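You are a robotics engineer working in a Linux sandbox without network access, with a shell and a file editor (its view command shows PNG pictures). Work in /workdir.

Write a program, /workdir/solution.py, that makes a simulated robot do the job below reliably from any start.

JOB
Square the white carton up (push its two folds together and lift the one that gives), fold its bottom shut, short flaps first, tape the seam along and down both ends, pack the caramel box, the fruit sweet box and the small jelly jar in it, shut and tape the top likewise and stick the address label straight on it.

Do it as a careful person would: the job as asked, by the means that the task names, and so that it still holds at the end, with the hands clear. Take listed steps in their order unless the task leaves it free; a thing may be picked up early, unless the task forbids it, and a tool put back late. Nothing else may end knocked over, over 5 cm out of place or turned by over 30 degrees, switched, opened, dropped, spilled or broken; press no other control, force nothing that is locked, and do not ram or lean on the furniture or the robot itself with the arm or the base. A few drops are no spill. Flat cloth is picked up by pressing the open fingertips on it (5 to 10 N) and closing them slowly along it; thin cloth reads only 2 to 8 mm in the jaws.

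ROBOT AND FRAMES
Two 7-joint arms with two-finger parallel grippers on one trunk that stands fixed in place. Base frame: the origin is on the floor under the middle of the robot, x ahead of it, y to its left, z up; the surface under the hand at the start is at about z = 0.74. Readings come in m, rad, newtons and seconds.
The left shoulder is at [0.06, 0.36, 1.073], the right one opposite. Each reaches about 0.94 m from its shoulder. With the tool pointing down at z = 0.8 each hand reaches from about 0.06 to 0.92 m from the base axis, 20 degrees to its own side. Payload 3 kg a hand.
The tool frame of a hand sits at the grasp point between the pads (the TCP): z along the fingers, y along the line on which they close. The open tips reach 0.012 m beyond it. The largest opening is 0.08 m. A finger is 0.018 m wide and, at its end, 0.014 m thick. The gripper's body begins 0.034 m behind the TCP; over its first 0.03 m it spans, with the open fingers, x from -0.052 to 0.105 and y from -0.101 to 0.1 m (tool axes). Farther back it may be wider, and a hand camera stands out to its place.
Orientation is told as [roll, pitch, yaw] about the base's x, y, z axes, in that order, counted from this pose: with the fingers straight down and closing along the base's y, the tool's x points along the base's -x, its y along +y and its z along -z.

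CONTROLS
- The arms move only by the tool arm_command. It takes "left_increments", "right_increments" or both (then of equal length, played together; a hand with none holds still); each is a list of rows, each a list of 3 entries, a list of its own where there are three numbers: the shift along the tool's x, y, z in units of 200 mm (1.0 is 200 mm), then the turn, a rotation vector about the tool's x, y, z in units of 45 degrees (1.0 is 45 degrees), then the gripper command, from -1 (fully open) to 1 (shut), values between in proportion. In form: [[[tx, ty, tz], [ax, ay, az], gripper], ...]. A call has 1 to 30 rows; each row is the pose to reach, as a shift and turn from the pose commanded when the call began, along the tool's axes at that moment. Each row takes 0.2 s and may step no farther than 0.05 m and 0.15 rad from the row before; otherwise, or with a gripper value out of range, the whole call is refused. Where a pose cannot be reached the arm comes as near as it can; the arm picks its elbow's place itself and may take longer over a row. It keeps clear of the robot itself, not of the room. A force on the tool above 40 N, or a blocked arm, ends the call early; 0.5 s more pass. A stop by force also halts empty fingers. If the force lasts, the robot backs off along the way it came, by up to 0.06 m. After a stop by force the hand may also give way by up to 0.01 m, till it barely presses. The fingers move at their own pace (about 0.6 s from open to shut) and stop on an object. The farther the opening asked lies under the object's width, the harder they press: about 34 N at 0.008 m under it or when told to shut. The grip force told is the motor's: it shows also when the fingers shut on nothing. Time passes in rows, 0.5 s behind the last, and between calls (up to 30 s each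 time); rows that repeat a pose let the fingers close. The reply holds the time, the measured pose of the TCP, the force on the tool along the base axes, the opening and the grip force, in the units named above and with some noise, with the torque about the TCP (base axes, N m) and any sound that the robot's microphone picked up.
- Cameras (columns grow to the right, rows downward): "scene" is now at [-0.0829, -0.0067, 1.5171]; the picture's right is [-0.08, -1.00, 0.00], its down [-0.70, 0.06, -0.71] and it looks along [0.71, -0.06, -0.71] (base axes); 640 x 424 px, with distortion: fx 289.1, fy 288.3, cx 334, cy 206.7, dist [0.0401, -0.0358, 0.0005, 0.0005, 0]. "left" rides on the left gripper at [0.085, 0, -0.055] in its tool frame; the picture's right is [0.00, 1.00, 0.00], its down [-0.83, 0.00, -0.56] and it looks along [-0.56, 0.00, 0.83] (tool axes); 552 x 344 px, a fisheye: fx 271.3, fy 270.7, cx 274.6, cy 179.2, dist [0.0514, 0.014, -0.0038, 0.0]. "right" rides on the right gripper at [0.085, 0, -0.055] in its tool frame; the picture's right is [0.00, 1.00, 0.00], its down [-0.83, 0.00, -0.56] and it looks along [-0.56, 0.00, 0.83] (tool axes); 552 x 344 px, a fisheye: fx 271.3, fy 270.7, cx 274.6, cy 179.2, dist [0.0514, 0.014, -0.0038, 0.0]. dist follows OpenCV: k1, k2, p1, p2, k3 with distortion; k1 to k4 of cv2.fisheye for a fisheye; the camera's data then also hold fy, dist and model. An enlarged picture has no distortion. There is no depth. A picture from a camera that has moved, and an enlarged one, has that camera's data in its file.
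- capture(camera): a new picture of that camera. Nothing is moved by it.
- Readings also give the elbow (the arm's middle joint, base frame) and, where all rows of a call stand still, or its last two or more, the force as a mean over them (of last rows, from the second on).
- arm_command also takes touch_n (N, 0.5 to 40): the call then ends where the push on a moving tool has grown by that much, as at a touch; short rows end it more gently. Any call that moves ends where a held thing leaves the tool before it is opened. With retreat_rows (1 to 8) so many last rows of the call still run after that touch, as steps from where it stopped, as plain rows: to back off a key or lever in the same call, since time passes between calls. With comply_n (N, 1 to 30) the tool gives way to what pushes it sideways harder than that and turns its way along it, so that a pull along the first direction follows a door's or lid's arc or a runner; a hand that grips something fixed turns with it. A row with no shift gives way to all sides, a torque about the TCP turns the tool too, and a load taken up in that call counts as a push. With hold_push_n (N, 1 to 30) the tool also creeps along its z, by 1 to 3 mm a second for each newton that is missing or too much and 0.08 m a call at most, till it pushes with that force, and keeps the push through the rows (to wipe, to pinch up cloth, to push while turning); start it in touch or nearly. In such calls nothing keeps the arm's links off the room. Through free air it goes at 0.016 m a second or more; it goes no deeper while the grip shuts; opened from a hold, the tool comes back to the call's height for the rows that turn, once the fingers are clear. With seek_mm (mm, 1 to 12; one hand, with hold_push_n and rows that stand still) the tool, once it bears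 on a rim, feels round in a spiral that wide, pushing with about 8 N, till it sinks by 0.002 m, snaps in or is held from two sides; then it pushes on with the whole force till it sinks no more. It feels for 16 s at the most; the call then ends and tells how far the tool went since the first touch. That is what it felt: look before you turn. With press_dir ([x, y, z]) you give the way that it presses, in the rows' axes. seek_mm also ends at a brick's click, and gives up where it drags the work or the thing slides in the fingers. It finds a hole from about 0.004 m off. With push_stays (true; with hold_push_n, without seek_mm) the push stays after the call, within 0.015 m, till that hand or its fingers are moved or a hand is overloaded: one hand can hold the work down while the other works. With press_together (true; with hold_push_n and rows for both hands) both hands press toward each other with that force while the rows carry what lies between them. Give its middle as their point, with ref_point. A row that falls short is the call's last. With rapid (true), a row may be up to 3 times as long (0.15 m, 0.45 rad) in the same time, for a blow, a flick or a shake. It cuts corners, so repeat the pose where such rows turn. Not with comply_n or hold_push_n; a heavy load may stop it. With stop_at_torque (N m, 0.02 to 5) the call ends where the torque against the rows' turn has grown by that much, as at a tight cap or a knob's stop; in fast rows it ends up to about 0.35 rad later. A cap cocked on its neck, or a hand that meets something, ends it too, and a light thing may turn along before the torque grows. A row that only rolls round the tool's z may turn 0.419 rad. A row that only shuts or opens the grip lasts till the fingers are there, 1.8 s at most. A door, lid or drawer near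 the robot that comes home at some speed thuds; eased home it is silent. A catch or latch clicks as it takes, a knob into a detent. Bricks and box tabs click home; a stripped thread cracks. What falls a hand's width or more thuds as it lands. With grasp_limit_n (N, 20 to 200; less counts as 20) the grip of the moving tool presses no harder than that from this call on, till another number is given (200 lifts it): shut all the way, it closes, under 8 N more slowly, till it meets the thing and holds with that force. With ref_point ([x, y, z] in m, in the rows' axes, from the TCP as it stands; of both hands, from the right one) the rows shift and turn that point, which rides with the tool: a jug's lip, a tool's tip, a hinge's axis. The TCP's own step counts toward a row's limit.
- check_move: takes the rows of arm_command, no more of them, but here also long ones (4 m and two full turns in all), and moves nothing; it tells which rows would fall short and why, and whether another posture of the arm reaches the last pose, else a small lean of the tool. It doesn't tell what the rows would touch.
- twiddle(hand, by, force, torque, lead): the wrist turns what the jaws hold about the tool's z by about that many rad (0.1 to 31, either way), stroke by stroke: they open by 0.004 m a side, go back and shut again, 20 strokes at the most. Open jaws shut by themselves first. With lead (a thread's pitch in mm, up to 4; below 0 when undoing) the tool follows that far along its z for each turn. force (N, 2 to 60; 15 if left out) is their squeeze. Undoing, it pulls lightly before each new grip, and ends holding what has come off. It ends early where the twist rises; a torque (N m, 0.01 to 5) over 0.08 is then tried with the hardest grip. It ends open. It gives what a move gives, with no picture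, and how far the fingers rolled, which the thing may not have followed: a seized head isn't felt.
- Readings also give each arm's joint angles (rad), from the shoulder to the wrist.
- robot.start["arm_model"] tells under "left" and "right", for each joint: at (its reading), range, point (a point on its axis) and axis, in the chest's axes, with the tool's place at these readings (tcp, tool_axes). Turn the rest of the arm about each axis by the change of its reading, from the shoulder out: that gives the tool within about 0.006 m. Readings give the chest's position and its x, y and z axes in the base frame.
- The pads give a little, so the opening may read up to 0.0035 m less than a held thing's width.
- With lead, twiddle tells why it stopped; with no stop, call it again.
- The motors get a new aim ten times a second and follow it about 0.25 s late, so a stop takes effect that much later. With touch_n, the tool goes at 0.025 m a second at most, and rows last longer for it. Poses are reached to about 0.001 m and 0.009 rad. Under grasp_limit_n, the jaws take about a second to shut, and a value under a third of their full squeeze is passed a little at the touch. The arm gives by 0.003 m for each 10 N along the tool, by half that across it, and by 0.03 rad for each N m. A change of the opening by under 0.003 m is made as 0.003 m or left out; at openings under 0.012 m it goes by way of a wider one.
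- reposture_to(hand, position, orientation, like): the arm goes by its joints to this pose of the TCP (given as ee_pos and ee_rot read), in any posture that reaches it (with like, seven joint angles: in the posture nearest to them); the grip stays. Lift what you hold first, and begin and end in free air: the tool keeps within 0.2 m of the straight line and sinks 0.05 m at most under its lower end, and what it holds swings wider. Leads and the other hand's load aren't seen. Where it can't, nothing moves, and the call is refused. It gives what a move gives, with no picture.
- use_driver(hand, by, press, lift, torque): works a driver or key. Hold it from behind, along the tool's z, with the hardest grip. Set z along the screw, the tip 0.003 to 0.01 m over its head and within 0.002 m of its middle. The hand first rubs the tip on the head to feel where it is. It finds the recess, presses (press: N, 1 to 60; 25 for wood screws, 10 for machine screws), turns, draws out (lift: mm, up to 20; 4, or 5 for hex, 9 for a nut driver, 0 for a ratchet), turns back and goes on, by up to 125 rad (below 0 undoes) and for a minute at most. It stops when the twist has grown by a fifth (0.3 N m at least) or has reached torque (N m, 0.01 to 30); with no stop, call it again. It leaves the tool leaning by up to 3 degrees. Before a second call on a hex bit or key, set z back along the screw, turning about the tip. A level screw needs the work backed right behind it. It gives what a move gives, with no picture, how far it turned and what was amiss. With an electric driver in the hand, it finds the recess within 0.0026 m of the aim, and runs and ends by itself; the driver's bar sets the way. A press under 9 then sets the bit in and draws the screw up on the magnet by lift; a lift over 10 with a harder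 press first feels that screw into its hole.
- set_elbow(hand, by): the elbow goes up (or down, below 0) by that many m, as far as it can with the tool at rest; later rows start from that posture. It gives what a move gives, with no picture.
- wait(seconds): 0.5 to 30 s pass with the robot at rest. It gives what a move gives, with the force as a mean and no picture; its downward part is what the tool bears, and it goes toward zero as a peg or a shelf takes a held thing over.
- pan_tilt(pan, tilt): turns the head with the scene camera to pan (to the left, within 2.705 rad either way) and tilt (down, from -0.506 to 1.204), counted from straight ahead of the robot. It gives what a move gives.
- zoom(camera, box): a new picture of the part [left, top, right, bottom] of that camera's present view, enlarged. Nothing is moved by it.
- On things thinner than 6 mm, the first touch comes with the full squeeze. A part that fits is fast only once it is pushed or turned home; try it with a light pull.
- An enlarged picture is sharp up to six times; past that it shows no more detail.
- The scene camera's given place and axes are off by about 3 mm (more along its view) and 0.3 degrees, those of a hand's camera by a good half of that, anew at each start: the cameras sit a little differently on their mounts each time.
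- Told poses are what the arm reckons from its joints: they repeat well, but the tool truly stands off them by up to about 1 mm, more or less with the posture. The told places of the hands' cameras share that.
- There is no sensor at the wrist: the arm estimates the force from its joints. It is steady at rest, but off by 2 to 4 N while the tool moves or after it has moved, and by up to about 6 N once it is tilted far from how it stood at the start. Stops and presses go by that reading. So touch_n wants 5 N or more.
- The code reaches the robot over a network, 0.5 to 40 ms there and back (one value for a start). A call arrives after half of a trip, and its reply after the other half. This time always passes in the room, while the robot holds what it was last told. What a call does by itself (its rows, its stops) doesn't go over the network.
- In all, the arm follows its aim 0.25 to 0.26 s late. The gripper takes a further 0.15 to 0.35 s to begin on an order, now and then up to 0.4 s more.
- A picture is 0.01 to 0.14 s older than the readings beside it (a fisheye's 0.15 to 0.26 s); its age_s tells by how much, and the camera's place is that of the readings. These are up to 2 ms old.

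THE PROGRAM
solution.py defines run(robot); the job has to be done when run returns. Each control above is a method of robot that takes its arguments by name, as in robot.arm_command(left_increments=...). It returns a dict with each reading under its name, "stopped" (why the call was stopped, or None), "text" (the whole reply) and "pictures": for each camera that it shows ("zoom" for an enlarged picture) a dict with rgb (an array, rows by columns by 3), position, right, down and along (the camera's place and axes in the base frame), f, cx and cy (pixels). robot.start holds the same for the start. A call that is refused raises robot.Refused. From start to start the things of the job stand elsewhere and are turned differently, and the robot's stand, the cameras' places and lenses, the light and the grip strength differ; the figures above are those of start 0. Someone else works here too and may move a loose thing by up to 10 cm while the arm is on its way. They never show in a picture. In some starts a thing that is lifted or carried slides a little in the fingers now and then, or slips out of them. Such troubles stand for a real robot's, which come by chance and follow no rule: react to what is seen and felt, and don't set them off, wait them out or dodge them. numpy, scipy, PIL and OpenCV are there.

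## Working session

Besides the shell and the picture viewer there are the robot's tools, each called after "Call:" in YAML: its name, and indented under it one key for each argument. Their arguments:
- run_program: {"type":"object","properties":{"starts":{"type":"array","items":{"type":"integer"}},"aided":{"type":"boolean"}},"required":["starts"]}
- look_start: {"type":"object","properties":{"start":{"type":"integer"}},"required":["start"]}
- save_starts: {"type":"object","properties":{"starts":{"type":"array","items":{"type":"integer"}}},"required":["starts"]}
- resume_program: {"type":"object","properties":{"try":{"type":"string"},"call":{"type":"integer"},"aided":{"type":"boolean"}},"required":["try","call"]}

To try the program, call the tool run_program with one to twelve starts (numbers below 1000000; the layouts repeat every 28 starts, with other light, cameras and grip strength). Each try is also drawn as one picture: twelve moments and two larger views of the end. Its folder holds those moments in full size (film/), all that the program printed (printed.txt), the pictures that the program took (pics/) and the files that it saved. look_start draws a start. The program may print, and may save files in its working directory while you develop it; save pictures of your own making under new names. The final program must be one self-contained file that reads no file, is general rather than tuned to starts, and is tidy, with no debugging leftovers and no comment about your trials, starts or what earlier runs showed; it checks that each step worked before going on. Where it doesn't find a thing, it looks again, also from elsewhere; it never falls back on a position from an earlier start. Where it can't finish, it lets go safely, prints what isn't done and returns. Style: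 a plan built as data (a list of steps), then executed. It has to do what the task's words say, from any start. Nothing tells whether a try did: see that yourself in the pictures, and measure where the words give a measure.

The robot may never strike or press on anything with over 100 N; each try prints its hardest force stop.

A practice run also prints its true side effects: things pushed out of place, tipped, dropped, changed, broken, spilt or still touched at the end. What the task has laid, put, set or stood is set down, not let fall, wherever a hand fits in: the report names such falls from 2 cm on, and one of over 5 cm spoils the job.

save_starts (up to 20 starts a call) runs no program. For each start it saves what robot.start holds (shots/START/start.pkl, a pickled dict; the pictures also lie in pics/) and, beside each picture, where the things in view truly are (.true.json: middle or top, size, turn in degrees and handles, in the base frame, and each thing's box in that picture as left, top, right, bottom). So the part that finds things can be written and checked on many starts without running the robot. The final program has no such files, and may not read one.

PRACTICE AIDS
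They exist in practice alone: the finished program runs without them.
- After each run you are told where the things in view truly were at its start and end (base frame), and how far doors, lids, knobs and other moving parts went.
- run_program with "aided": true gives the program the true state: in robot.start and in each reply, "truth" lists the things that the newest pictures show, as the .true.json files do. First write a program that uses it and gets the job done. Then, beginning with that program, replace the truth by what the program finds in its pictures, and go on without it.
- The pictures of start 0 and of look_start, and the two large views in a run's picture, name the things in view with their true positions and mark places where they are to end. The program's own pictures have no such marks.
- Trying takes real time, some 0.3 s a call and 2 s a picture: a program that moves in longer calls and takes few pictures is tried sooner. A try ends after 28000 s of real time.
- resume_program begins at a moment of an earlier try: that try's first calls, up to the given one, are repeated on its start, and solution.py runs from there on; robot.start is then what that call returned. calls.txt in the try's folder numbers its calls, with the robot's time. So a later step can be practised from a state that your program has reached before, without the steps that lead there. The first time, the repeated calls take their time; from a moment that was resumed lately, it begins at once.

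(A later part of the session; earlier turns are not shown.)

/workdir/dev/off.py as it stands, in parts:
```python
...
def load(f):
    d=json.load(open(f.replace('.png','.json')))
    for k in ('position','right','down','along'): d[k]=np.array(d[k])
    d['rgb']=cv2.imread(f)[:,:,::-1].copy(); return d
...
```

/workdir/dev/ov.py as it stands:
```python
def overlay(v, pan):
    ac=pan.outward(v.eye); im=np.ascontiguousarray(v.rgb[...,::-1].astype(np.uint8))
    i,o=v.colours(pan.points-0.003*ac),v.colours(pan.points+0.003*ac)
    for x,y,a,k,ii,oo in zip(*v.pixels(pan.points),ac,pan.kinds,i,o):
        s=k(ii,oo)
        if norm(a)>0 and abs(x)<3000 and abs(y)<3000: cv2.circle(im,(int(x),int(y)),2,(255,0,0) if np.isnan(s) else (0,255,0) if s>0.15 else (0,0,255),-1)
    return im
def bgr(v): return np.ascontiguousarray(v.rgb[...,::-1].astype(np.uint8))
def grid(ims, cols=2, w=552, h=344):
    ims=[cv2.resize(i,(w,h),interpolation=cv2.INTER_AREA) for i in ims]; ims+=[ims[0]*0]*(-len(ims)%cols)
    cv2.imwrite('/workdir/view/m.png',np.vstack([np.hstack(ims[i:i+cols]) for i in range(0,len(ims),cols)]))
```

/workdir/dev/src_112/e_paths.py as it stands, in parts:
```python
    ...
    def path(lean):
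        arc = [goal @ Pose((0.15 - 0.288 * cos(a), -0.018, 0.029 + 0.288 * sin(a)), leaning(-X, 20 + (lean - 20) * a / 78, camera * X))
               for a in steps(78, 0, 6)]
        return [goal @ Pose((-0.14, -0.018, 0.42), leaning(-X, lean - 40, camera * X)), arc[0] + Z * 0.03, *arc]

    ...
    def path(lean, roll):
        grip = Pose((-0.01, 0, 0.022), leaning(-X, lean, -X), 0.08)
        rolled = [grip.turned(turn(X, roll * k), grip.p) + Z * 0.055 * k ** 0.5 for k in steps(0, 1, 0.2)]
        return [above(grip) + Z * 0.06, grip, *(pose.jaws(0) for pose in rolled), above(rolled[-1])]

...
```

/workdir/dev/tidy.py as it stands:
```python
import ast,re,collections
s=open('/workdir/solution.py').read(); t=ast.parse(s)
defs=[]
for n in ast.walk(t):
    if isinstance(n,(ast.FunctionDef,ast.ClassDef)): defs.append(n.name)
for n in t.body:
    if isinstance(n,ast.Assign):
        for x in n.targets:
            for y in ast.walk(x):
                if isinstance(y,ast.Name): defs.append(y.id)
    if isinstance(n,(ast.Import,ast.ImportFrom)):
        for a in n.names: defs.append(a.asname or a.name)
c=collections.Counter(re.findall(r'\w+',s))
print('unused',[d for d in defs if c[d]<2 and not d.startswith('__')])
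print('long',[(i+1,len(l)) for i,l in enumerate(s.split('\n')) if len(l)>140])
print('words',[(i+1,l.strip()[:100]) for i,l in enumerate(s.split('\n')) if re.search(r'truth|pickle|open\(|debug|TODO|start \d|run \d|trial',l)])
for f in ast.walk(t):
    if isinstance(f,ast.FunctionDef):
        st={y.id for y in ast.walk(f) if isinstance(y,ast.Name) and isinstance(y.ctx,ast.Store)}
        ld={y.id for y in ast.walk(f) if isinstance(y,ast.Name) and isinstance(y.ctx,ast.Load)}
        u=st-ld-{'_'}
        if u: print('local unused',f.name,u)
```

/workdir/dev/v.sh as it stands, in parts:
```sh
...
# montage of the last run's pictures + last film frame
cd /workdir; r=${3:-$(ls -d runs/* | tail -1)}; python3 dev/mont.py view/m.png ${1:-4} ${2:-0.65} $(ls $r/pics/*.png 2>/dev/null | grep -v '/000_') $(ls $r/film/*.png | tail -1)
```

```bash
cd /workdir && sed -n 2200,2444p solution.py; cat runs/113_start1020/pics/327_left.json; cat dev/st.py
```

```text
    return tilts


def tape_seam(job):
    rig = job.rig
    job.sight(['left'])
    carton, u, weak = job.carton, job.carton.u, ramp(rig.reading['right_grasp_force'], 34, 22)
    tilts = poise_gun(job, weak)
    rig.approach('left', [straddle_path(carton)], ['carton'])
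    job.confirm([rig.view('left'), rig.view('scene')])
    check_gun(job)
    legs = tape_legs(carton, job.held['right'][1], *tilts, 0.002 + 0.007 * weak + 0.002 * job.tries)
    hold_down(job, straddle_path(carton))
    job.note_carton(long=90)
    if rig.move('right', *legs[0], step=0.005, touch_n=12) and rig.progress('right', legs[0]) < 2:
        raise Failed('the tape gun meets something beside the carton')
    aimed, along = bear(job, rig.pose('right'), legs[1][0], -u, carton.at(LONG + CARD, 0, 0))
    shift = -u * along
    aimed = roll(job, aimed, legs[1], shift)
    aimed, down = bear(job, aimed, legs[2][0] + shift, -Z, carton.at(0, 0, 0))
    shift = shift - Z * down
    roll(job, aimed, legs[2], shift)
    change_hold(job, sum(legs[3:], []))
    aimed = roll(job, rig.pose('right'), legs[3], shift)
    aimed, along = bear(job, aimed, legs[4][0] + shift, u, carton.at(-LONG - CARD, 0, 0) + shift)
    roll(job, aimed, legs[4], shift + u * along)
    rig.move('right', *legs[5], step=0.004)
    job.rise('left', 0.05)


def put_gun(job):
    if 'right' in job.held:
        lay_gun(job, job.layout.parking)


def shift_parcel(job):
    """Pushes the taped carton to the left if it stands where the gun belongs."""
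    left, home = laid(*job.places['table']).R[:, 1], job.layout.home
    berth = gun_berth(places_round(home, 0.2), partial(gun_fits, job.rig.imagine(['carton'])))
    job.layout = job.layout._replace(berth=berth)

    def enough(by):
        rig = job.rig.imagine(carton=job.carton.changed(place=job.carton.place + left * (by - 0.01)).blocks())
        return gun_fits(rig, berth) and rig.ways('right', drag_paths(laid(*berth), laid(*home), GUN_HUB), ['arm', 'tape gun'], 1)

    by = next(filter(enough, steps(0, 0.3, 0.02)), 0)
    if by:
        job.bench = job.carton.place + left * (by + 0.04)
        job.sight()


def fetch_gun(job):
    if norm((job.places['tape gun'] - job.layout.berth) / (1, 1, 250)) > 0.06 or job.looks['tape gun'][0] is not THINGS['tape gun']:
        take_gun(job)
        lay_gun(job, job.layout.berth)


def return_gun(job):
    slide_gun(job, job.layout.home)


def taped(view, carton, line):
    """Whether brown tape shows at each of these points of the seam."""
    brown = tint(view.colours(np.array(line)[:, None] + vec(-0.055, -0.012, 0.012, 0.055)[:, None] * carton.w), 0, 2)
    return brown[:, 1:3].min(1) - brown[:, ::3].max(1) > 0.14


def check_tape(job):
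    job.sight()
    rig, carton = job.rig, job.carton
    for hand in HANDS:
        out = SIDE[hand] * carton.u
        end = carton.pose.p + out * LONG
        sides = [turn(Z, a) @ out for a in (0, 25, -25, 45, -45)]
        rig.approach(hand, [[Pose(end + side * 0.12 + Z * 0.12, leaning(side, 12, side), 0.08)] for side in sides], dislike=0.1)
        line = [end - out * along for along in steps(0.01, LONG, 0.01)] + [end + out * CARD - Z * down for down in steps(0.012, 0.04, 0.007)]
        covered = taped(rig.view(hand), carton, line)
        if not covered.all():
            job.note_carton(long=90 if covered.any() else 45)
            raise Failed('the tape does not cover the seam and both ends')


def flip_carton(job):
    if job.carton.height == UPRIGHT:
        return
    rig = job.rig
    paths, carton = job.close_in(flip_paths), job.carton
    rig.move_both({hand: paths[hand][1] + carton.u * SIDE[hand] * 0.006 for hand in HANDS}, 0.006)
    rig.move_both({hand: paths[hand][1] for hand in HANDS}, 0.001, touch_n=8)
    rig.play({hand: [rig.pose(hand)] * 10 for hand in HANDS}, hold_push_n=14, press_together=True)
    for first, last, options in ((1, -16, {}), (-17, -6, {'touch_n': 18}), (-7, -1, {'touch_n': 10})):
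        part = {hand: rig.fitted(hand, paths[hand][first:last], carton.u) for hand in HANDS}
        if rig.play(part, hold_push_n=14, press_together=True, **options):
            break
    rig.move_both({hand: paths[hand][-1] for hand in HANDS}, 0.002)
    job.note_carton(height=UPRIGHT, short=0, long=0)


def check_upright(job):
    views = job.sight()
    shut = job.carton.changed(height=BOTTOM_UP)
    if taped(views[0], shut, [shut.at(along, 0, 0) for along in steps(-0.1, 0.1, 0.02)]).mean() > 0.7:
        job.note_carton(height=BOTTOM_UP, short=90, long=90)
        raise Failed('the carton still stands bottom up')


def pack(job, name):
    rig = job.rig
    recover_goods(job, name)
    if 'left' not in job.held:
        if not packable(rig, name, job.places[name]):
            shift_goods(job, name, lambda spot: norm((spot - job.carton.place)[:2]) > 0.3)
        job.take('left', name, [BERTHS[name].grip])
    views = job.sight(['right'])
    rig.park('right')
    rig.approach('left', [packing_path(job.carton, name, job.held['left'][1])], ['carton', 'table'])
    job.check_hold('left')
    job.note_carton(place=job.confirm(views + [rig.view('left')]))
    path = packing_path(job.carton, name, job.held['left'][1])
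    rig.move('left', *path[:-1], step=0.005, touch_n=8)
    high = job.lower('left', path[-1], 0.002)
    if high > 0.005 + 0.004 * job.tries:
        rig.move('left', *path[-3::-1], step=0.008)
        raise Failed('the %s catches on something in the carton' % name)
    job.let_go('left', GOODS[name][1] + 0.012)
    now = rig.pose('left')
    rig.move('left', now - now.R[:, 2] * 0.01 + Z * 0.01, step=0.003)
    rig.move('left', now + Z * 0.04, now + Z * 0.24, step=0.01)


def take_label(job):
    rig = job.rig
    rig.park('left')
    styles = [style for style in PINCHES if any(way.cost < 1.5 for way in rig.ways('right', label_paths(job.carton, style), ['carton']))]
    index, (over, before, pinch, lifted, away) = job.reach_for(
        'right', 'label', lambda label: [pinch_path(label, style) for style in styles], 0.2)
    job.pinch = styles[index]
    rig.move('right', over, before)
    rig.move('right', pinch, step=0.004, touch_n=8)
    rig.move('right', rig.pose('right') + (lifted.p - pinch.p), step=0.004)
    rig.jaws('right', 0, grasp_limit_n=200)
    rig.move('right', away.jaws(0), step=0.005)
    if rig.width('right') < 0.0003 and job.find('label', [rig.view('right')], around(job.places['label'], 0.02)):
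        raise Failed('the label is still on its feeder')
    rig.load['right'] = [(x, 0, z, 0.03) for x in (-0.015, 0.015) for z in (0.035, 0.08)]


def stick_label(job):
    rig = job.rig
    job.sight(['left'])
    rig.park('left')
    paths = label_paths(job.carton, job.pinch)
    index = rig.approach('right', paths, ['carton'])
    over, *lay, away = paths[index]
    rig.move('right', over, *lay, step=0.004)
    rig.jaws('right', 0.012)
    rig.move('right', away.jaws(0.012), step=0.003)
    rig.load['right'] = []


def press_label(job):
    rig, carton = job.rig, job.carton
    rig.park('right')
    paths = [[tip_at(carton.at(along, LABEL_ASIDE, height), axes(-Z, s * carton.u), -Z, 0.03)
              for along in (-0.038, 0, 0.038) for height in (0.015, 0)] for s in (1, -1)]
    path = paths[rig.approach('left', [[path[0] + Z * 0.1, *path] for path in paths], ['carton'])]
    for over, touch in zip(path[::2], path[1::2]):
        rig.move('left', over)
        job.lower('left', touch, 0.004)
        rig.move('left', over)
    job.rise('left', 0.1)


def check_label(job):
    """Looks for the label's edges where it lies on the tape."""
    views, top = job.sight(), job.carton.pose
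    outline = Outline(edges([(-0.057, -0.022, 0), (-0.057, -0.038, 0), (0.057, -0.038, 0), (0.057, -0.022, 0)], white_edge, 0.005, False))
    (_, _, askew), share = fit(views, lambda x, y, yaw: outline.moved(top @ Pose((x, y, 0), turn(Z, yaw))),
                               (0, LABEL_ASIDE, 0), vec(0.01, 0.01, 5), 0.014)
    if share < 0.5 or abs(askew) > 6:
        raise Failed('the label does not lie straight on the top')


def stand_clear(job):
    job.rig.park(*HANDS)


# ---------------------------------------------------------------- the plan
# Each step: what it is, how it is done, and how many steps to go back if it fails.

Step = namedtuple('Step', 'what action back arguments', defaults=(0, ()))
PLAN = [
    Step('look the table over', survey),
    Step('choose where to work', plan_places, 1),
    Step('set the goods aside', clear_goods),
    Step('set the tape gun aside', park_gun),
    Step('slide the flat carton between the hands', slide_carton),
    Step('open the carton', open_carton, 1),
    Step('square the carton', square_carton, 2),
    Step('stand the carton bottom up', stand_carton_up, 1),
    Step('fold the short bottom flaps', fold_short_flaps),
    Step('fold the long bottom flaps', fold_long_flaps, 1),
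    Step('take the tape gun', take_gun),
    Step('tape the bottom', tape_seam, 1),
    Step('put the tape gun down', put_gun),
    Step('check the bottom tape', check_tape, 3),
    Step('turn the carton upright', flip_carton),
    Step('check that it stands upright', check_upright, 1),
    Step('pack the caramel box', pack, 0, [CARAMEL]),
    Step('pack the fruit sweet box', pack, 0, [FRUIT]),
    Step('pack the jelly jar', pack, 0, [JAR]),
    Step('fold the short top flaps', fold_short_flaps),
    Step('fold the long top flaps', fold_long_flaps, 1),
    Step('take the tape gun again', take_gun),
    Step('tape the top', tape_seam, 1),
    Step('put the tape gun down again', put_gun),
    Step('check the top tape', check_tape, 3),
    Step('take the label', take_label),
    Step('stick the label on', stick_label),
    Step('press the label down', press_label),
    Step('check the label', check_label, 3),
    Step('slide the parcel aside', shift_parcel),
    Step('fetch the tape gun', fetch_gun, 1),
    Step('slide the tape gun back', return_gun),
    Step('take the hands away', stand_clear),
]
TRIES = 4


def run(robot):
    job, at, failures = Job(robot), 0, [0] * len(PLAN)
    while at < len(PLAN):
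        step, job.tries = PLAN[at], max(failures[at:])
        try:
            step.action(job, *step.arguments)
            at += 1
        except (Failed, robot.Refused) as why:
            print('Could not %s: %s.' % (step.what, why))
            failures[at] += 1
            job.back_off()
            if failures[at] == TRIES:
                job.give_up()
                print('Not done: %s.' % '; '.join(step.what for step in PLAN[at:]))
                return
            at -= step.back
{"position": [0.4253, 0.3647, 1.0901], "right": [0.8051, 0.5931, 0.0033], "down": [0.4098, -0.5603, 0.7198], "along": [0.4288, -0.5781, -0.6942], "f": 271.3, "cx": 274.6, "cy": 179.2, "fy": 270.7, "dist": [0.0514, 0.014, -0.0038, 0.0], "model": "fisheye", "age_s": 0.191}exec(open('/workdir/dev/fake.py').read())
exec(open('/workdir/dev/dbg.py').read())
Job.log = lambda *a: None
def state(run, step):
    st = _thaw(pickle.load(open(glob.glob('/workdir/runs/%s*/state%d.pkl' % (run, step))[0], 'rb')))
    job = Job(Fake()); job.__dict__.update(st['job']); job.rig.__dict__.update(st['rig']); return job
def pics(run):
    out = pickle.load(open(glob.glob('/workdir/runs/%s*/pics.pkl' % run)[0], 'rb'))
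    for p in out:
        d = dict(p['pic']); d['rgb'] = cv2.imdecode(d['rgb'], 1)[..., ::-1]; p['view'] = View(d, *robot_balls(*p['q'], p['op']))
    return out
L = pickle.load(open('/workdir/dev/layouts.pkl', 'rb'))
def mkjob(s):
    job = Job(Fake())
    for n, p in L[s].items(): job.note({'gun': 'tape gun'}.get(n, n), p)
    job.gun_home = job.places['tape gun']; return job
exec(open('/workdir/dev/ov.py').read())
def by_layout(step):
    d = {}
    for f in sorted(glob.glob('/workdir/runs/*/state%d.pkl' % step)):
        r = f.split('/')[-2]
        if r >= '078': d[int(r.split('start')[1]) % 28] = r
    return dict(sorted(d.items()))
```

```bash
cd /workdir && cat > dev/fv.py <<'P'
import sys,glob,json,cv2,numpy as np,os
# fv.py RUN starts... : tape check pictures, packed carton and label of final runs
rows=[]
for s in sys.argv[2:]:
    d='/workdir/runs/%s_start%s'%(sys.argv[1],s)
    P=[(f[:-5],json.load(open(f))) for f in sorted(glob.glob(d+'/pics/*.json'),key=lambda f:(int(os.path.basename(f).split('_')[0]),f)) if 'true' not in f]
    H=[(f,j) for f,j in P if f.endswith(('left','right'))]
    tape=[i for i,(f,j) in enumerate(H) if abs(j['along'][2]+0.694)<0.012 and abs(j['right'][2])<0.02 and j['down'][2]>0.6 and (abs(j['position'][2]-1.09)<0.006 or abs(j['position'][2]-1.006)<0.006)]
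    bot=[i for i in tape if H[i][1]['position'][2]>1.05][-2:]; top=[i for i in tape if H[i][1]['position'][2]<1.05][-2:]
    num=lambda f:int(os.path.basename(f).split('_')[0])
    sc=[num(f) for f,j in P if f.endswith('scene')]
    trip=[i for i in range(len(H)-1) if H[i][0].endswith('left') and num(H[i+1][0])==num(H[i][0])+1 and num(H[i][0])+2 in sc and bot and top and bot[-1]<i<top[0]]
    pairs=[i for i in range(len(H)-1) if H[i][0].endswith('left') and num(H[i+1][0])==num(H[i][0])+1]
    packed=[trip[1]-2] if len(trip)>1 else []
    lab=[i for i in pairs if top and i>top[-1]][:1]
    ims=[]
    for group,n in ((bot,2),(packed,1),(top,2),(lab,1)):
        for k in range(n):
            if k<len(group):
                im=cv2.imread(H[group[k]][0]+'.png'); 
                im=im[::-1,::-1][0:344,106:446] if n==2 else im[::-1,::-1][22:322,126:426]
                im=cv2.resize(im,(230,230),interpolation=cv2.INTER_AREA)
            else: im=np.zeros((230,230,3),np.uint8)
            ims.append(im)
    r=np.hstack(ims); cv2.putText(r,s,(3,16),0,0.55,(0,255,255),2); rows.append(r)
cv2.imwrite('/workdir/view/m.png',np.vstack(rows))
P
python3 dev/fv.py 113 1020 1021 1022 1023 1024 1025; cp view/m.png view/m1.png; python3 dev/fv.py 113 1026 1027 1028 1029 1030 1031; cp view/m.png view/m2.png
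```

```text
(no output)
```

View /workdir/view/m1.png

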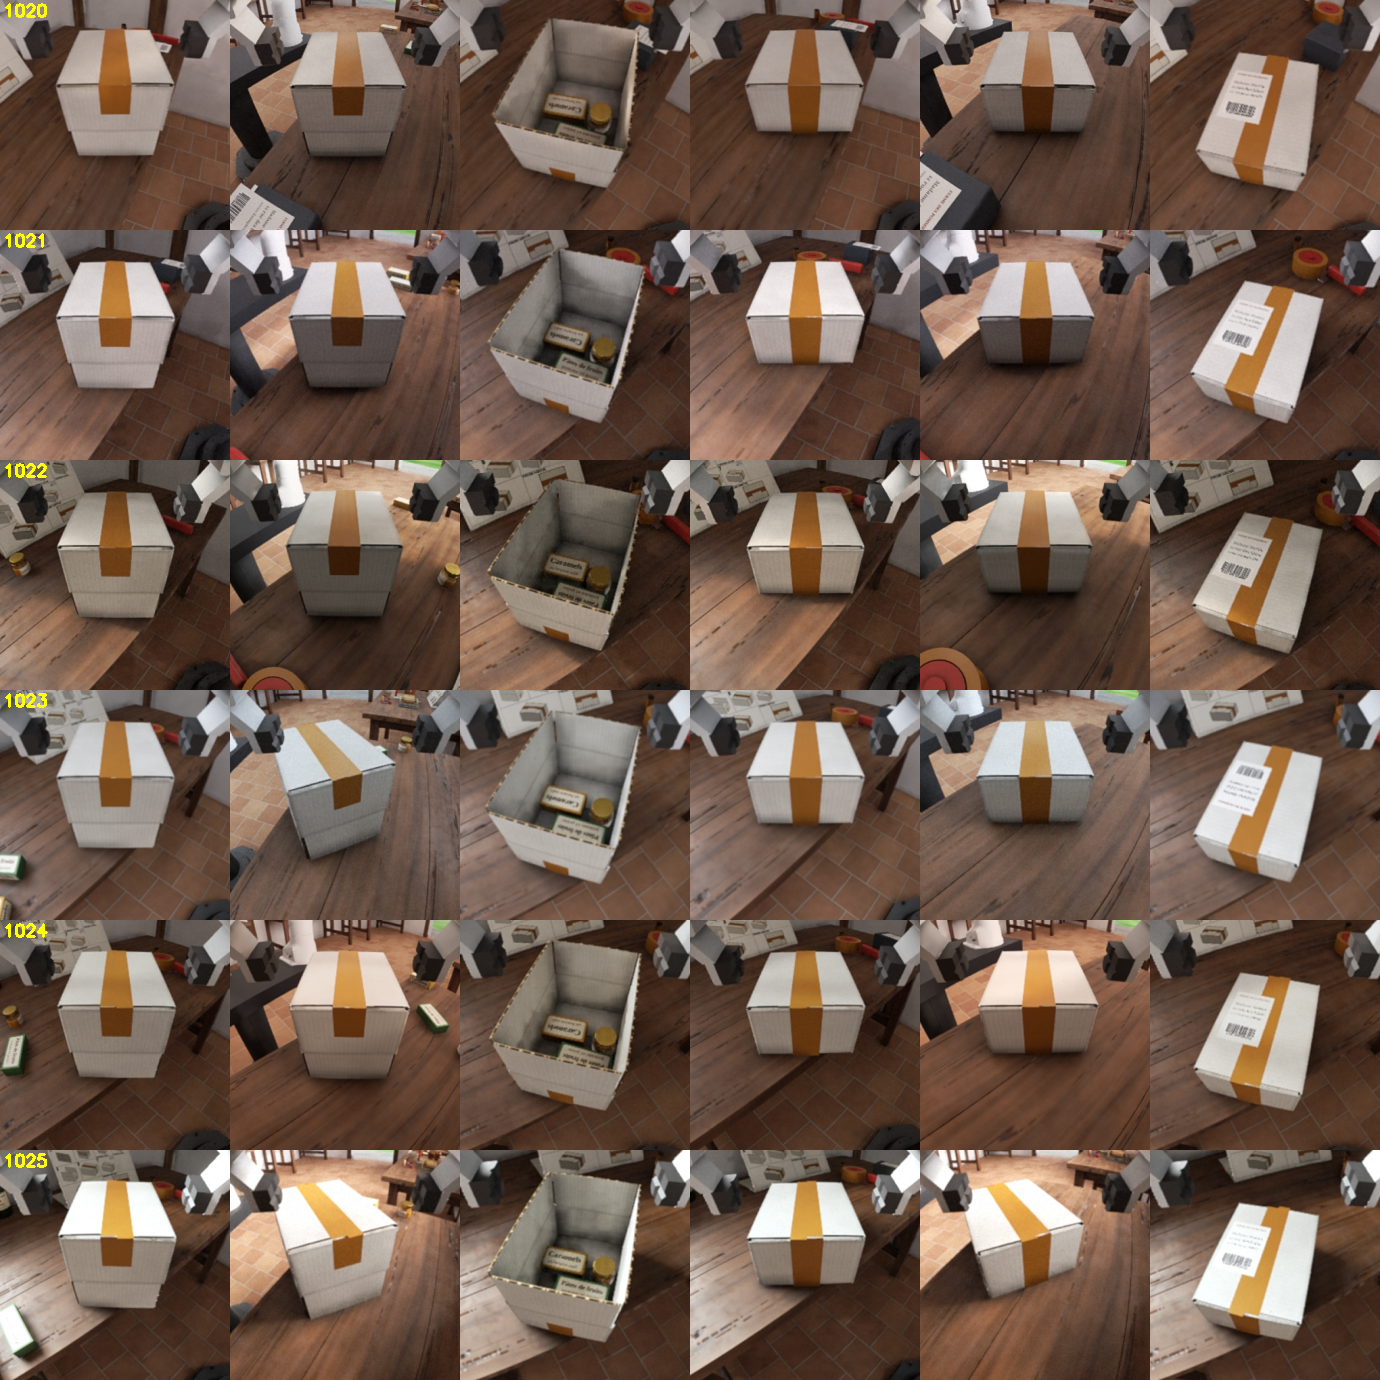

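View /workdir/view/m2.png

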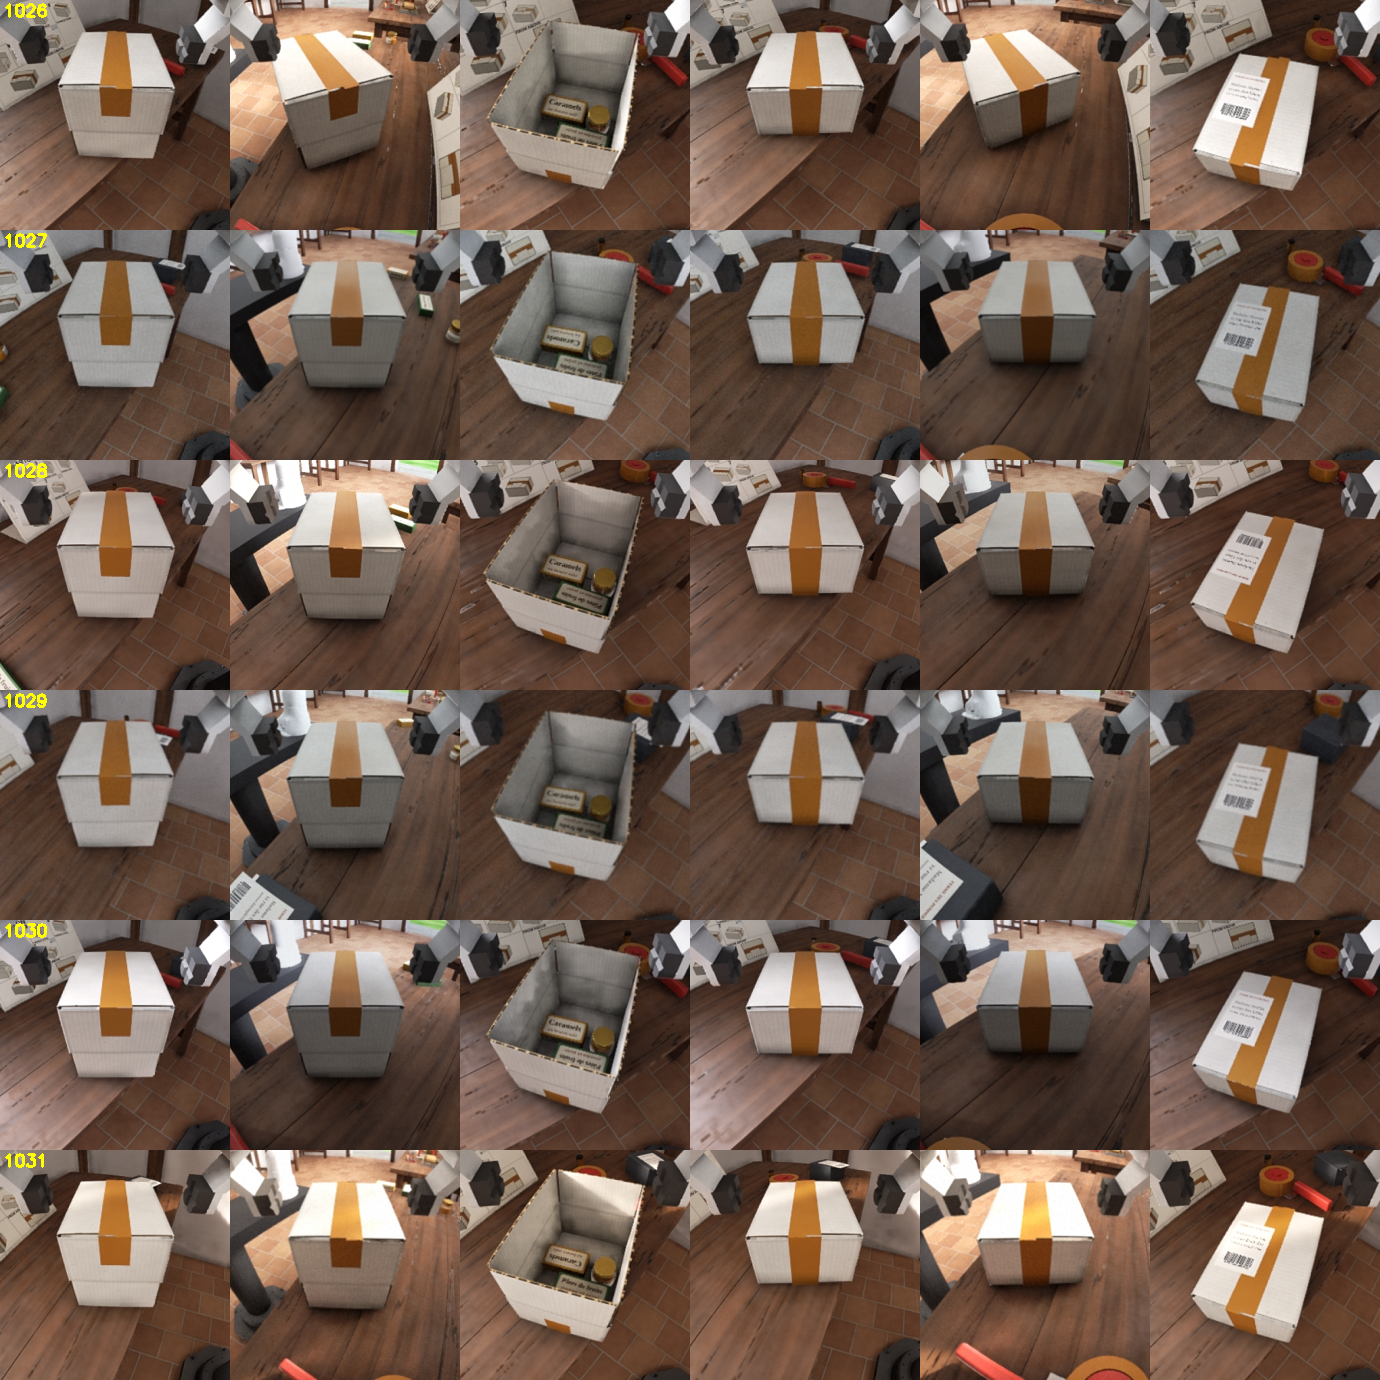

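```bash
cd /workdir && head -5 runs/113_start1030/calls.txt; for s in $(seq 1020 1031); do echo "== $s"; grep -i -E "thud|left the|leaves|lost|slip|above 40|overload|force" runs/113_start$s/calls.txt | cut -c1-200 | head -6; done; cut -d' ' -f2- runs/113_start1030/calls.txt | sed -E 's/[0-9.]+//g' | sort | uniq -c | sort -rn | head -20
```

```text
1 1.0 s wait
2 2.9 s reposture_to
3 4.6 s reposture_to
4 6.2 s reposture_to
5 6.3 s capture
== 1020
== 1021
== 1022
== 1023
== 1024
== 1025
== 1026
== 1027
== 1028
== 1029
== 1030
== 1031
    252  s arm_command
    227  s reposture_to
     81  s capture
      6  s zoom
      4  s wait
```

```bash
cd /workdir && sed -n 1,14p solution.py; sed -n 266,538p solution.py
```

```text
from collections import namedtuple
from contextlib import suppress
from copy import copy
from functools import partial
from itertools import islice, product
from operator import itemgetter

import cv2
import numpy as np
from scipy import ndimage
from scipy.optimize import least_squares
from scipy.spatial.transform import Rotation

# ---------------------------------------------------------------- geometry
# ---------------------------------------------------------------- moving the robot

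Way = namedtuple('Way', 'cost index track poses opening')
Pair = namedtuple('Pair', 'cost left right')


def other(hand):
    return HANDS[hand == 'left']


def crowding(gaps):
    """How awkward it is for the arms to work with these gaps between them."""
    return np.interp(gaps.min(), (0.002, 0.014, 0.04), (3, 1, 0), left=np.inf)


def rest(hand):
    return Pose((0.3, -SIDE[hand] * 0.52, 1.15), DOWN)


class Rig:
    """The robot, with what is known of the room round it."""

    def __init__(self, robot):
        self.robot = robot
        self.reading = robot.wait(seconds=0.5)
        self.opening = {h: self.width(h) for h in HANDS}
        self.load = {h: [] for h in HANDS}
        self.views = {}
        self.room = {'table': [Box((1.0, 0, TABLE), np.eye(3), (0.62, 1.5, 0.1))],
                     'stand': [Box((-0.15, 0, 1.0), np.eye(3), (0.15, 0.13, 0.62)),
                               Box((0, 0, TABLE - 0.1), np.eye(3), (0.18, 0.6, 0.1))]}
        self.random = np.random.default_rng(0)
        self.seeds = np.clip(self.random.normal(Q_EASY, 1.0, (70, 7)), Q_LOW, Q_HIGH)

    def imagine(self, without=(), load=(), **things):
        """The robot in a room that lacks some things and has others, with this load in its right hand."""
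        rig = copy(self)
        rig.room = {name: boxes for name, boxes in self.room.items() if name not in without} | things
        rig.load = {'left': [], 'right': list(load)}
        return rig

    def joints(self, hand):
        return np.array(self.reading[hand + '_joint angles'])

    def pose(self, hand):
        R = Rotation.from_euler('xyz', self.reading[hand + '_ee_rot']).as_matrix() @ DOWN
        return Pose(self.reading[hand + '_ee_pos'], R, self.opening[hand])

    def width(self, hand):
        return self.reading[hand + '_grip_width']

    def play(self, paths, aimed=None, **options):
        """Runs the rows of one hand or both; tells whether they were stopped early.

        A hand that bears on something keeps its push, unless the pose at which it was last aimed is given.
        """
        count = max(map(len, paths.values()))
        for first in range(0, count, 30):
            rows, ends = {}, {}
            for hand, path in paths.items():
                now = aimed or self.pose(hand)
                part = [path[min(i, len(path) - 1)] for i in range(first, min(count, first + 30))]
                rows[hand + '_increments'] = [
                    [(now.R.T @ (to.p - now.p) / 0.2).tolist(),
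                     (Rotation.from_matrix(now.R.T @ to.R).as_rotvec(degrees=True) / 45).tolist(),
                     float(np.clip(1 - to.opening / 0.04, -1, 1))] for to in part]
                self.opening[hand], ends[hand] = part[-1].opening, part[-1].p
            aimed = aimed and part[-1]
            self.reading = self.robot.arm_command(**rows, **options)
            if self.reading['stopped']:
                return True
            if 'out of reach' in self.reading['text'] and (aimed or max(norm(self.pose(hand).p - ends[hand]) for hand in ends) > 0.012):
                raise Failed('an arm cannot follow its path')
        return False

    def move(self, hand, *poses, step=0.02, **options):
        return self.play({hand: between([self.pose(hand), *poses], step)}, **options)

    def move_both(self, goals, step=0.02, **options):
        return self.play({h: between([self.pose(h), goals[h]], step) for h in goals}, **options)

    def progress(self, hand, path):
        """To which pose of the path the hand has got."""
        return np.argmin([norm(pose.p - self.pose(hand).p) for pose in path])

    def retrace(self, paths, count):
        """Takes the hands back along their paths, by so many poses at most."""
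        self.play({hand: between([self.pose(hand), *path[self.progress(hand, path[1:])::-1][:count - 1]]) for hand, path in paths.items()})

    def jaws(self, hand, opening, **options):
        if opening != self.opening[hand]:
            self.play({hand: [self.pose(hand).jaws(opening)]}, **options)

    def fitted(self, hand, path, way):
        """The path, shifted along this way so that it begins level with the hand."""
        return [pose + way * ((self.pose(hand).p - path[0].p) @ way) for pose in path]

    def press(self, hand, path, way, force, **options):
        """Follows the path from where the hand is while pushing this way with this force."""
        for first in range(0, len(path) - 1, 29):
            self.play({hand: self.fitted(hand, path[first:first + 30], way)},
                      hold_push_n=force, press_dir=(way @ self.pose(hand).R).tolist(), **options)

    def balls(self, hand, Q, opening=None):
        fingers = finger_balls(self.opening[hand] if opening is None else opening)
        return body(hand, Q, fingers + self.load[hand])

    def gaps(self, points, ignore=()):
        """How far each point is from the nearest thing in the room."""
        return distance([box for name in self.room if name not in ignore for box in self.room[name]], points)

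    def hand_gap(self, hand, poses, ignore=()):
        """The least gap between the hand with its load and the room at these poses."""
        balls = np.vstack([HAND_BALLS, finger_balls(poses[0].opening) + self.load[hand]])
        return (self.gaps(np.array([pose.all(balls) for pose in poses]), ignore) - balls[:, 3]).min()

    def margins(self, hand, Q, ignore=(), opening=None):
        """For each row of joint angles, the gaps of each part of this arm to the room, and of the arm to its foot and to the other arm."""
        middles, radii = self.balls(hand, Q, opening)
        gaps = [self.gaps(middles[:, FOOT:], ignore) - radii[FOOT:],
                apart(middles[:, WRIST:], radii[WRIST:], middles[:, :FOOT + 1], radii[:FOOT + 1]) - 0.02]
        if 'arm' not in ignore:
            gaps.append(apart(middles, radii, *self.balls(other(hand), self.joints(other(hand))[None])) - 0.01)
        return np.column_stack(gaps)

    def clearance(self, hand, Q, ignore=(), opening=None):
        return self.margins(hand, Q, ignore, opening).min(1)

    def ways(self, hand, paths, ignore=(), dislike=0.0):
        """Postures in which the arm can follow one of the paths, best first; later paths are disliked by so much each."""
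        found = []
        for index, path in enumerate(paths):
            if dislike and found and found[0].cost < dislike * index + 0.1:
                break
            poses = path[:1] + between(path, 0.04, 0.15)
            if self.hand_gap(hand, poses, ignore) < 0:
                continue
            tight = np.interp(self.hand_gap(hand, poses, [*ignore, 'table']), (0, 0.01, 0.02), (3, 0.6, 0))
            Q = stances(hand, path[0], np.vstack([self.joints(hand), self.seeds]))
            if not len(Q):
                continue
            tracks, miss = follow(hand, poses, Q)
            for track in tracks[miss < 1e-3]:
                middles, radii = body(hand, track[:4] if 'pushed' in ignore else track)
                arm = self.gaps(middles[:, FOOT:FLANGE]) - radii[FOOT:FLANGE]
                links = arm[:, :WRIST - FOOT].min()
                if links > 0.012 and arm.min() > 0 and self.clearance(hand, track, ignore, path[0].opening).min() > 0:
                    moves = norm(np.diff(track, axis=0))
                    cost = (0.1 * norm(track - Q_EASY).mean() + 0.05 * (moves.sum() + norm(track[0] - self.joints(hand)))
                            + np.maximum(0, moves - 0.4).sum() + 3 * max(0, 0.3 - slack(track).min())
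                            + 10 * max(0, 0.07 - links, 0.03 - arm.min()) + tight + dislike * index
                            + 0.4 * (norm(Q[miss > 1e-3] - track[0]) < 0.3).any())
                    found.append(Way(cost, index, track, poses, path[0].opening))
            found.sort(key=lambda way: way.cost)
        return found

    def pairs(self, paths, ignore=()):
        """Ways for the left and the right arm that keep clear of each other, best first."""
        sides = []
        for hand in HANDS:
            ways = self.ways(hand, paths[hand], ['arm', *ignore])
            ways = [way for index in range(len(paths[hand])) for way in [w for w in ways if w.index == index][:16:2]]
            sides.append([(way, *self.balls(hand, way.track[np.linspace(0, len(way.track) - 1, 20).astype(int)], way.opening))
                          for way in ways])
        found = [Pair(left.cost + right.cost + crowding(apart(*a, *b)), left, right) for (left, *a), (right, *b) in product(*sides)
                 if left.index == right.index or 'alike' not in paths]
        return sorted((pair for pair in found if pair.cost < np.inf), key=lambda pair: pair.cost)

    def route(self, hand, goal):
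        """Joint angles by way of which the arm gets to the goal through free air."""
        start = self.joints(hand)
        ends = self.margins(hand, np.array([start, goal]))
        ends = np.minimum(ends, ends.min(1, keepdims=True).clip(0)) - 0.002

        def free(a, b):
            Q = np.linspace(a, b, int(np.abs(b - a).max() / 0.04) + 2)
            need = np.minimum(ends[0] + 0.04 * norm(Q - start)[:, None], ends[1] + 0.04 * norm(Q - goal)[:, None])
            return (self.margins(hand, Q) > np.minimum(0.03, need)).all()

        if free(start, goal):
            return [goal]
        trees = [[[start]], [[goal]]]
        for i in range(600):
            via = start + np.clip(self.random.uniform(-0.4, 1.4), 0, 1) * (goal - start)
            via = solve(hand, tool_pose(hand, via) + self.random.normal(0.12 * Z, 0.05), via[None])[0][0]
            via = np.clip(self.random.normal(via, min(0.8, i / 250)), Q_LOW + 0.05, Q_HIGH - 0.05)
            if self.clearance(hand, via[None])[0] < 0.03:
                continue
            joined = []
            for tree in trees:
                nearest = sorted(tree[1:], key=lambda branch: norm(branch[-1] - via))[:2]
                branch = next((b for b in tree[:1] + nearest if free(b[-1], via)), None)
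                if branch:
                    tree.append(branch + [via])
                    joined.append(branch)
            if len(joined) == 2:
                return joined[0][1:] + [via] + joined[1][::-1]
        return None

    def swing(self, hand, goal, stride=0.7):
        start = self.joints(hand)
        for q in np.linspace(start, goal, int(np.abs(goal - start)[:6].max() / stride) + 2)[1:]:
            to = tool_pose(hand, q)
            try:
                self.reading = self.robot.reposture_to(
                    hand=hand, position=to.p.tolist(), like=q.tolist(),
                    orientation=Rotation.from_matrix(to.R @ DOWN).as_euler('xyz').tolist())
            except self.robot.Refused:
                if stride < 0.3:
                    raise
                self.swing(hand, q, 0.2)
            if self.reading['stopped']:
                raise Failed('the %s arm was stopped on its way' % hand)

    def travel(self, hand, way):
        """Takes the arm to the beginning of a way; tells whether it got there, in a posture from which it can go on."""
        route = self.route(hand, way.track[0])
        try:
            for q in route or []:
                self.swing(hand, q)
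        except self.robot.Refused:
            return False
        return bool(route) and follow(hand, way.poses, self.joints(hand)[None])[1][0] < 0.002

    def approach(self, hand, paths, ignore=(), dislike=0.0):
        """Takes the hand to the beginning of the path that suits the arm best, and tells which one that is."""
        for way in self.ways(hand, paths, ignore, dislike)[:12:2]:
            if self.travel(hand, way):
                self.jaws(hand, way.opening)
                return way.index
        raise Unreachable('the %s arm finds no way there' % hand)

    def approach_either(self, paths, ignore=(), dislike=0.0):
        """As approach, with the empty hand that suits best; gives that hand and its path."""
        rated = [(way.cost, hand) for hand in HANDS if not self.load[hand] for way in self.ways(hand, paths, ['arm', *ignore], dislike)[:1]]
        if not rated:
            raise Unreachable('neither arm finds a way there')
        hand = min(rated)[1]
        self.park(other(hand))
        return hand, self.approach(hand, paths, ignore, dislike)

    def approach_both(self, paths, ignore=()):
        """Takes each hand to the beginning of one of its paths, and gives these paths."""
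        for pair in self.pairs(paths, ignore)[:20:5]:
            ways = pair._asdict()
            order = sorted(HANDS, key=lambda h: -self.clearance(h, ways[h].track[:1], ignore)[0])
            if self.clearance(order[0], ways[order[0]].track[:1], ignore)[0] < 0:
                self.park(order[1])
            if all(self.travel(hand, ways[hand]) for hand in order):
                chosen = {hand: paths[hand][ways[hand].index] for hand in HANDS}
                self.move_both({hand: chosen[hand][0] for hand in HANDS})
                return chosen
        raise Unreachable('the arms find no way there together')

    def park(self, *hands):
        for hand in hands:
            goal = rest(hand).jaws(self.opening[hand])
            if norm(self.pose(hand).p - goal.p) > 0.02:
                self.approach(hand, [[goal], [goal + Z * 0.1 + Y * SIDE[hand] * 0.1]], dislike=2)

    def view(self, camera, around=None):
        """A new picture; an enlarged one if points are given that it should show."""
        (a, a_size), (b, b_size) = (self.balls(hand, self.joints(hand)[None]) for hand in HANDS)
        parts = np.vstack([a[0], b[0]]), np.hstack([a_size, b_size])
        if around is None:
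            self.views[camera] = View(self.robot.capture(camera=camera)['pictures'][camera], *parts)
            return self.views[camera]
        height, width, _ = self.views[camera].rgb.shape
        x, y = self.views[camera].pixels(np.array(around))
        box = np.clip([x.min(), y.min(), x.max(), y.max()], 0, [width, height] * 2).astype(int)
        return View(self.robot.zoom(camera=camera, box=box.tolist())['pictures']['zoom'], *parts)
```

```bash
cd /workdir && cat > dev/pm.py <<'P'
import sys,glob,cv2,numpy as np,os
# pm.py RUN_start from to [cols] : montage of the pictures of a run
d=glob.glob('/workdir/runs/%s'%sys.argv[1])[0]; a,b=int(sys.argv[2]),int(sys.argv[3]); cols=int(sys.argv[4]) if len(sys.argv)>4 else 5
F=[f for f in sorted(glob.glob(d+'/pics/*.png')) if a<=int(os.path.basename(f).split('_')[0])<=b]
w=1400//cols; h=w*5//8
ims=[]
for f in F:
    im=cv2.resize(cv2.imread(f),(w,h),interpolation=cv2.INTER_AREA); cv2.putText(im,os.path.basename(f)[:-4],(3,14),0,0.5,(0,255,255),1); ims.append(im)
while len(ims)%cols: ims.append(ims[0]*0)
cv2.imwrite('/workdir/view/m.png',np.vstack([np.hstack(ims[i:i+cols]) for i in range(0,len(ims),cols)]))
P
ls runs/113_start1023/pics | grep png | tr '\n' ' '; echo; ls runs/113_start1031/pics | grep png | head -40| tr '\n' ' '
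```

```text
000_left.png 000_right.png 000_scene.png 004_scene.png 005_zoom.png 006_zoom.png 007_scene.png 008_zoom.png 009_zoom.png 017_left.png 019_left.png 021_left.png 032_left.png 051_left.png 072_left.png 090_left.png 100_left.png 105_left.png 106_right.png 138_left.png 139_right.png 163_left.png 164_right.png 170_left.png 171_right.png 172_scene.png 183_left.png 184_right.png 194_left.png 195_right.png 196_scene.png 207_right.png 214_right.png 218_right.png 228_left.png 237_left.png 238_scene.png 239_right.png 291_left.png 292_right.png 295_left.png 297_right.png 301_left.png 302_right.png 313_left.png 314_right.png 315_scene.png 333_left.png 334_right.png 337_left.png 345_right.png 351_left.png 363_left.png 373_right.png 381_scene.png 382_zoom.png 383_zoom.png 386_left.png 390_left.png 392_left.png 395_scene.png 396_zoom.png 397_zoom.png 400_left.png 404_left.png 407_left.png 415_left.png 426_scene.png 427_zoom.png 428_zoom.png 431_left.png 437_left.png 439_left.png 446_left.png 461_scene.png 462_zoom.png 463_zoom.png 466_left.png 470_left.png 472_left.png 480_left.png 491_scene.png 492_zoom.png 493_zoom.png 496_left.png 500_left.png 502_left.png 509_left.png 520_scene.png 521_zoom.png 522_zoom.png 525_left.png 528_left.png 530_left.png 533_scene.png 534_zoom.png 535_zoom.png 538_left.png 542_left.png 545_left.png 550_left.png 559_left.png 561_left.png 570_left.png 576_left.png 585_right.png 603_right.png 609_left.png 621_left.png 631_right.png 636_left.png 647_left.png 648_right.png 656_left.png 657_right.png 658_scene.png 668_left.png 669_right.png 678_left.png 679_right.png 680_scene.png 690_right.png 699_left.png 707_left.png 708_scene.png 709_right.png 750_left.png 751_right.png 753_left.png 756_right.png 764_right.png 773_left.png 805_left.png 806_right.png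 811_right.png 819_right.png 
000_left.png 000_right.png 000_scene.png 005_scene.png 006_zoom.png 007_zoom.png 008_scene.png 009_zoom.png 010_zoom.png 015_left.png 017_left.png 020_left.png 027_left.png 043_scene.png 044_zoom.png 045_zoom.png 050_left.png 052_left.png 057_scene.png 058_zoom.png 059_zoom.png 064_left.png 066_left.png 071_scene.png 072_zoom.png 073_zoom.png 076_left.png 079_left.png 084_left.png 093_left.png 096_left.png 113_scene.png 114_zoom.png 115_zoom.png 119_left.png 121_left.png 126_left.png 142_left.png 151_left.png 158_left.png 
```

```bash
cd /workdir && python3 - <<'P'
import cv2,numpy as np
def m(d,names,out,cols=4):
    w=1400//cols;h=w*5//8;ims=[]
    for n in names:
        im=cv2.resize(cv2.imread('runs/%s/pics/%s.png'%(d,n)),(w,h),interpolation=cv2.INTER_AREA); cv2.putText(im,n,(3,14),0,0.5,(0,255,255),1); ims.append(im)
    while len(ims)%cols: ims.append(ims[0]*0)
    cv2.imwrite(out,np.vstack([np.hstack(ims[i:i+cols]) for i in range(0,len(ims),cols)]))
m('113_start1023','363_left 373_right 382_zoom 392_left 415_left 427_zoom 446_left 480_left 509_left 521_zoom 550_left 559_left 561_left 570_left 576_left 585_right'.split(),'view/m1.png')
m('113_start1031','006_zoom 027_left 044_zoom 052_left 079_left 084_left 096_left 114_zoom'.split(),'view/m2.png')
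P
```

```text
(no output)
```

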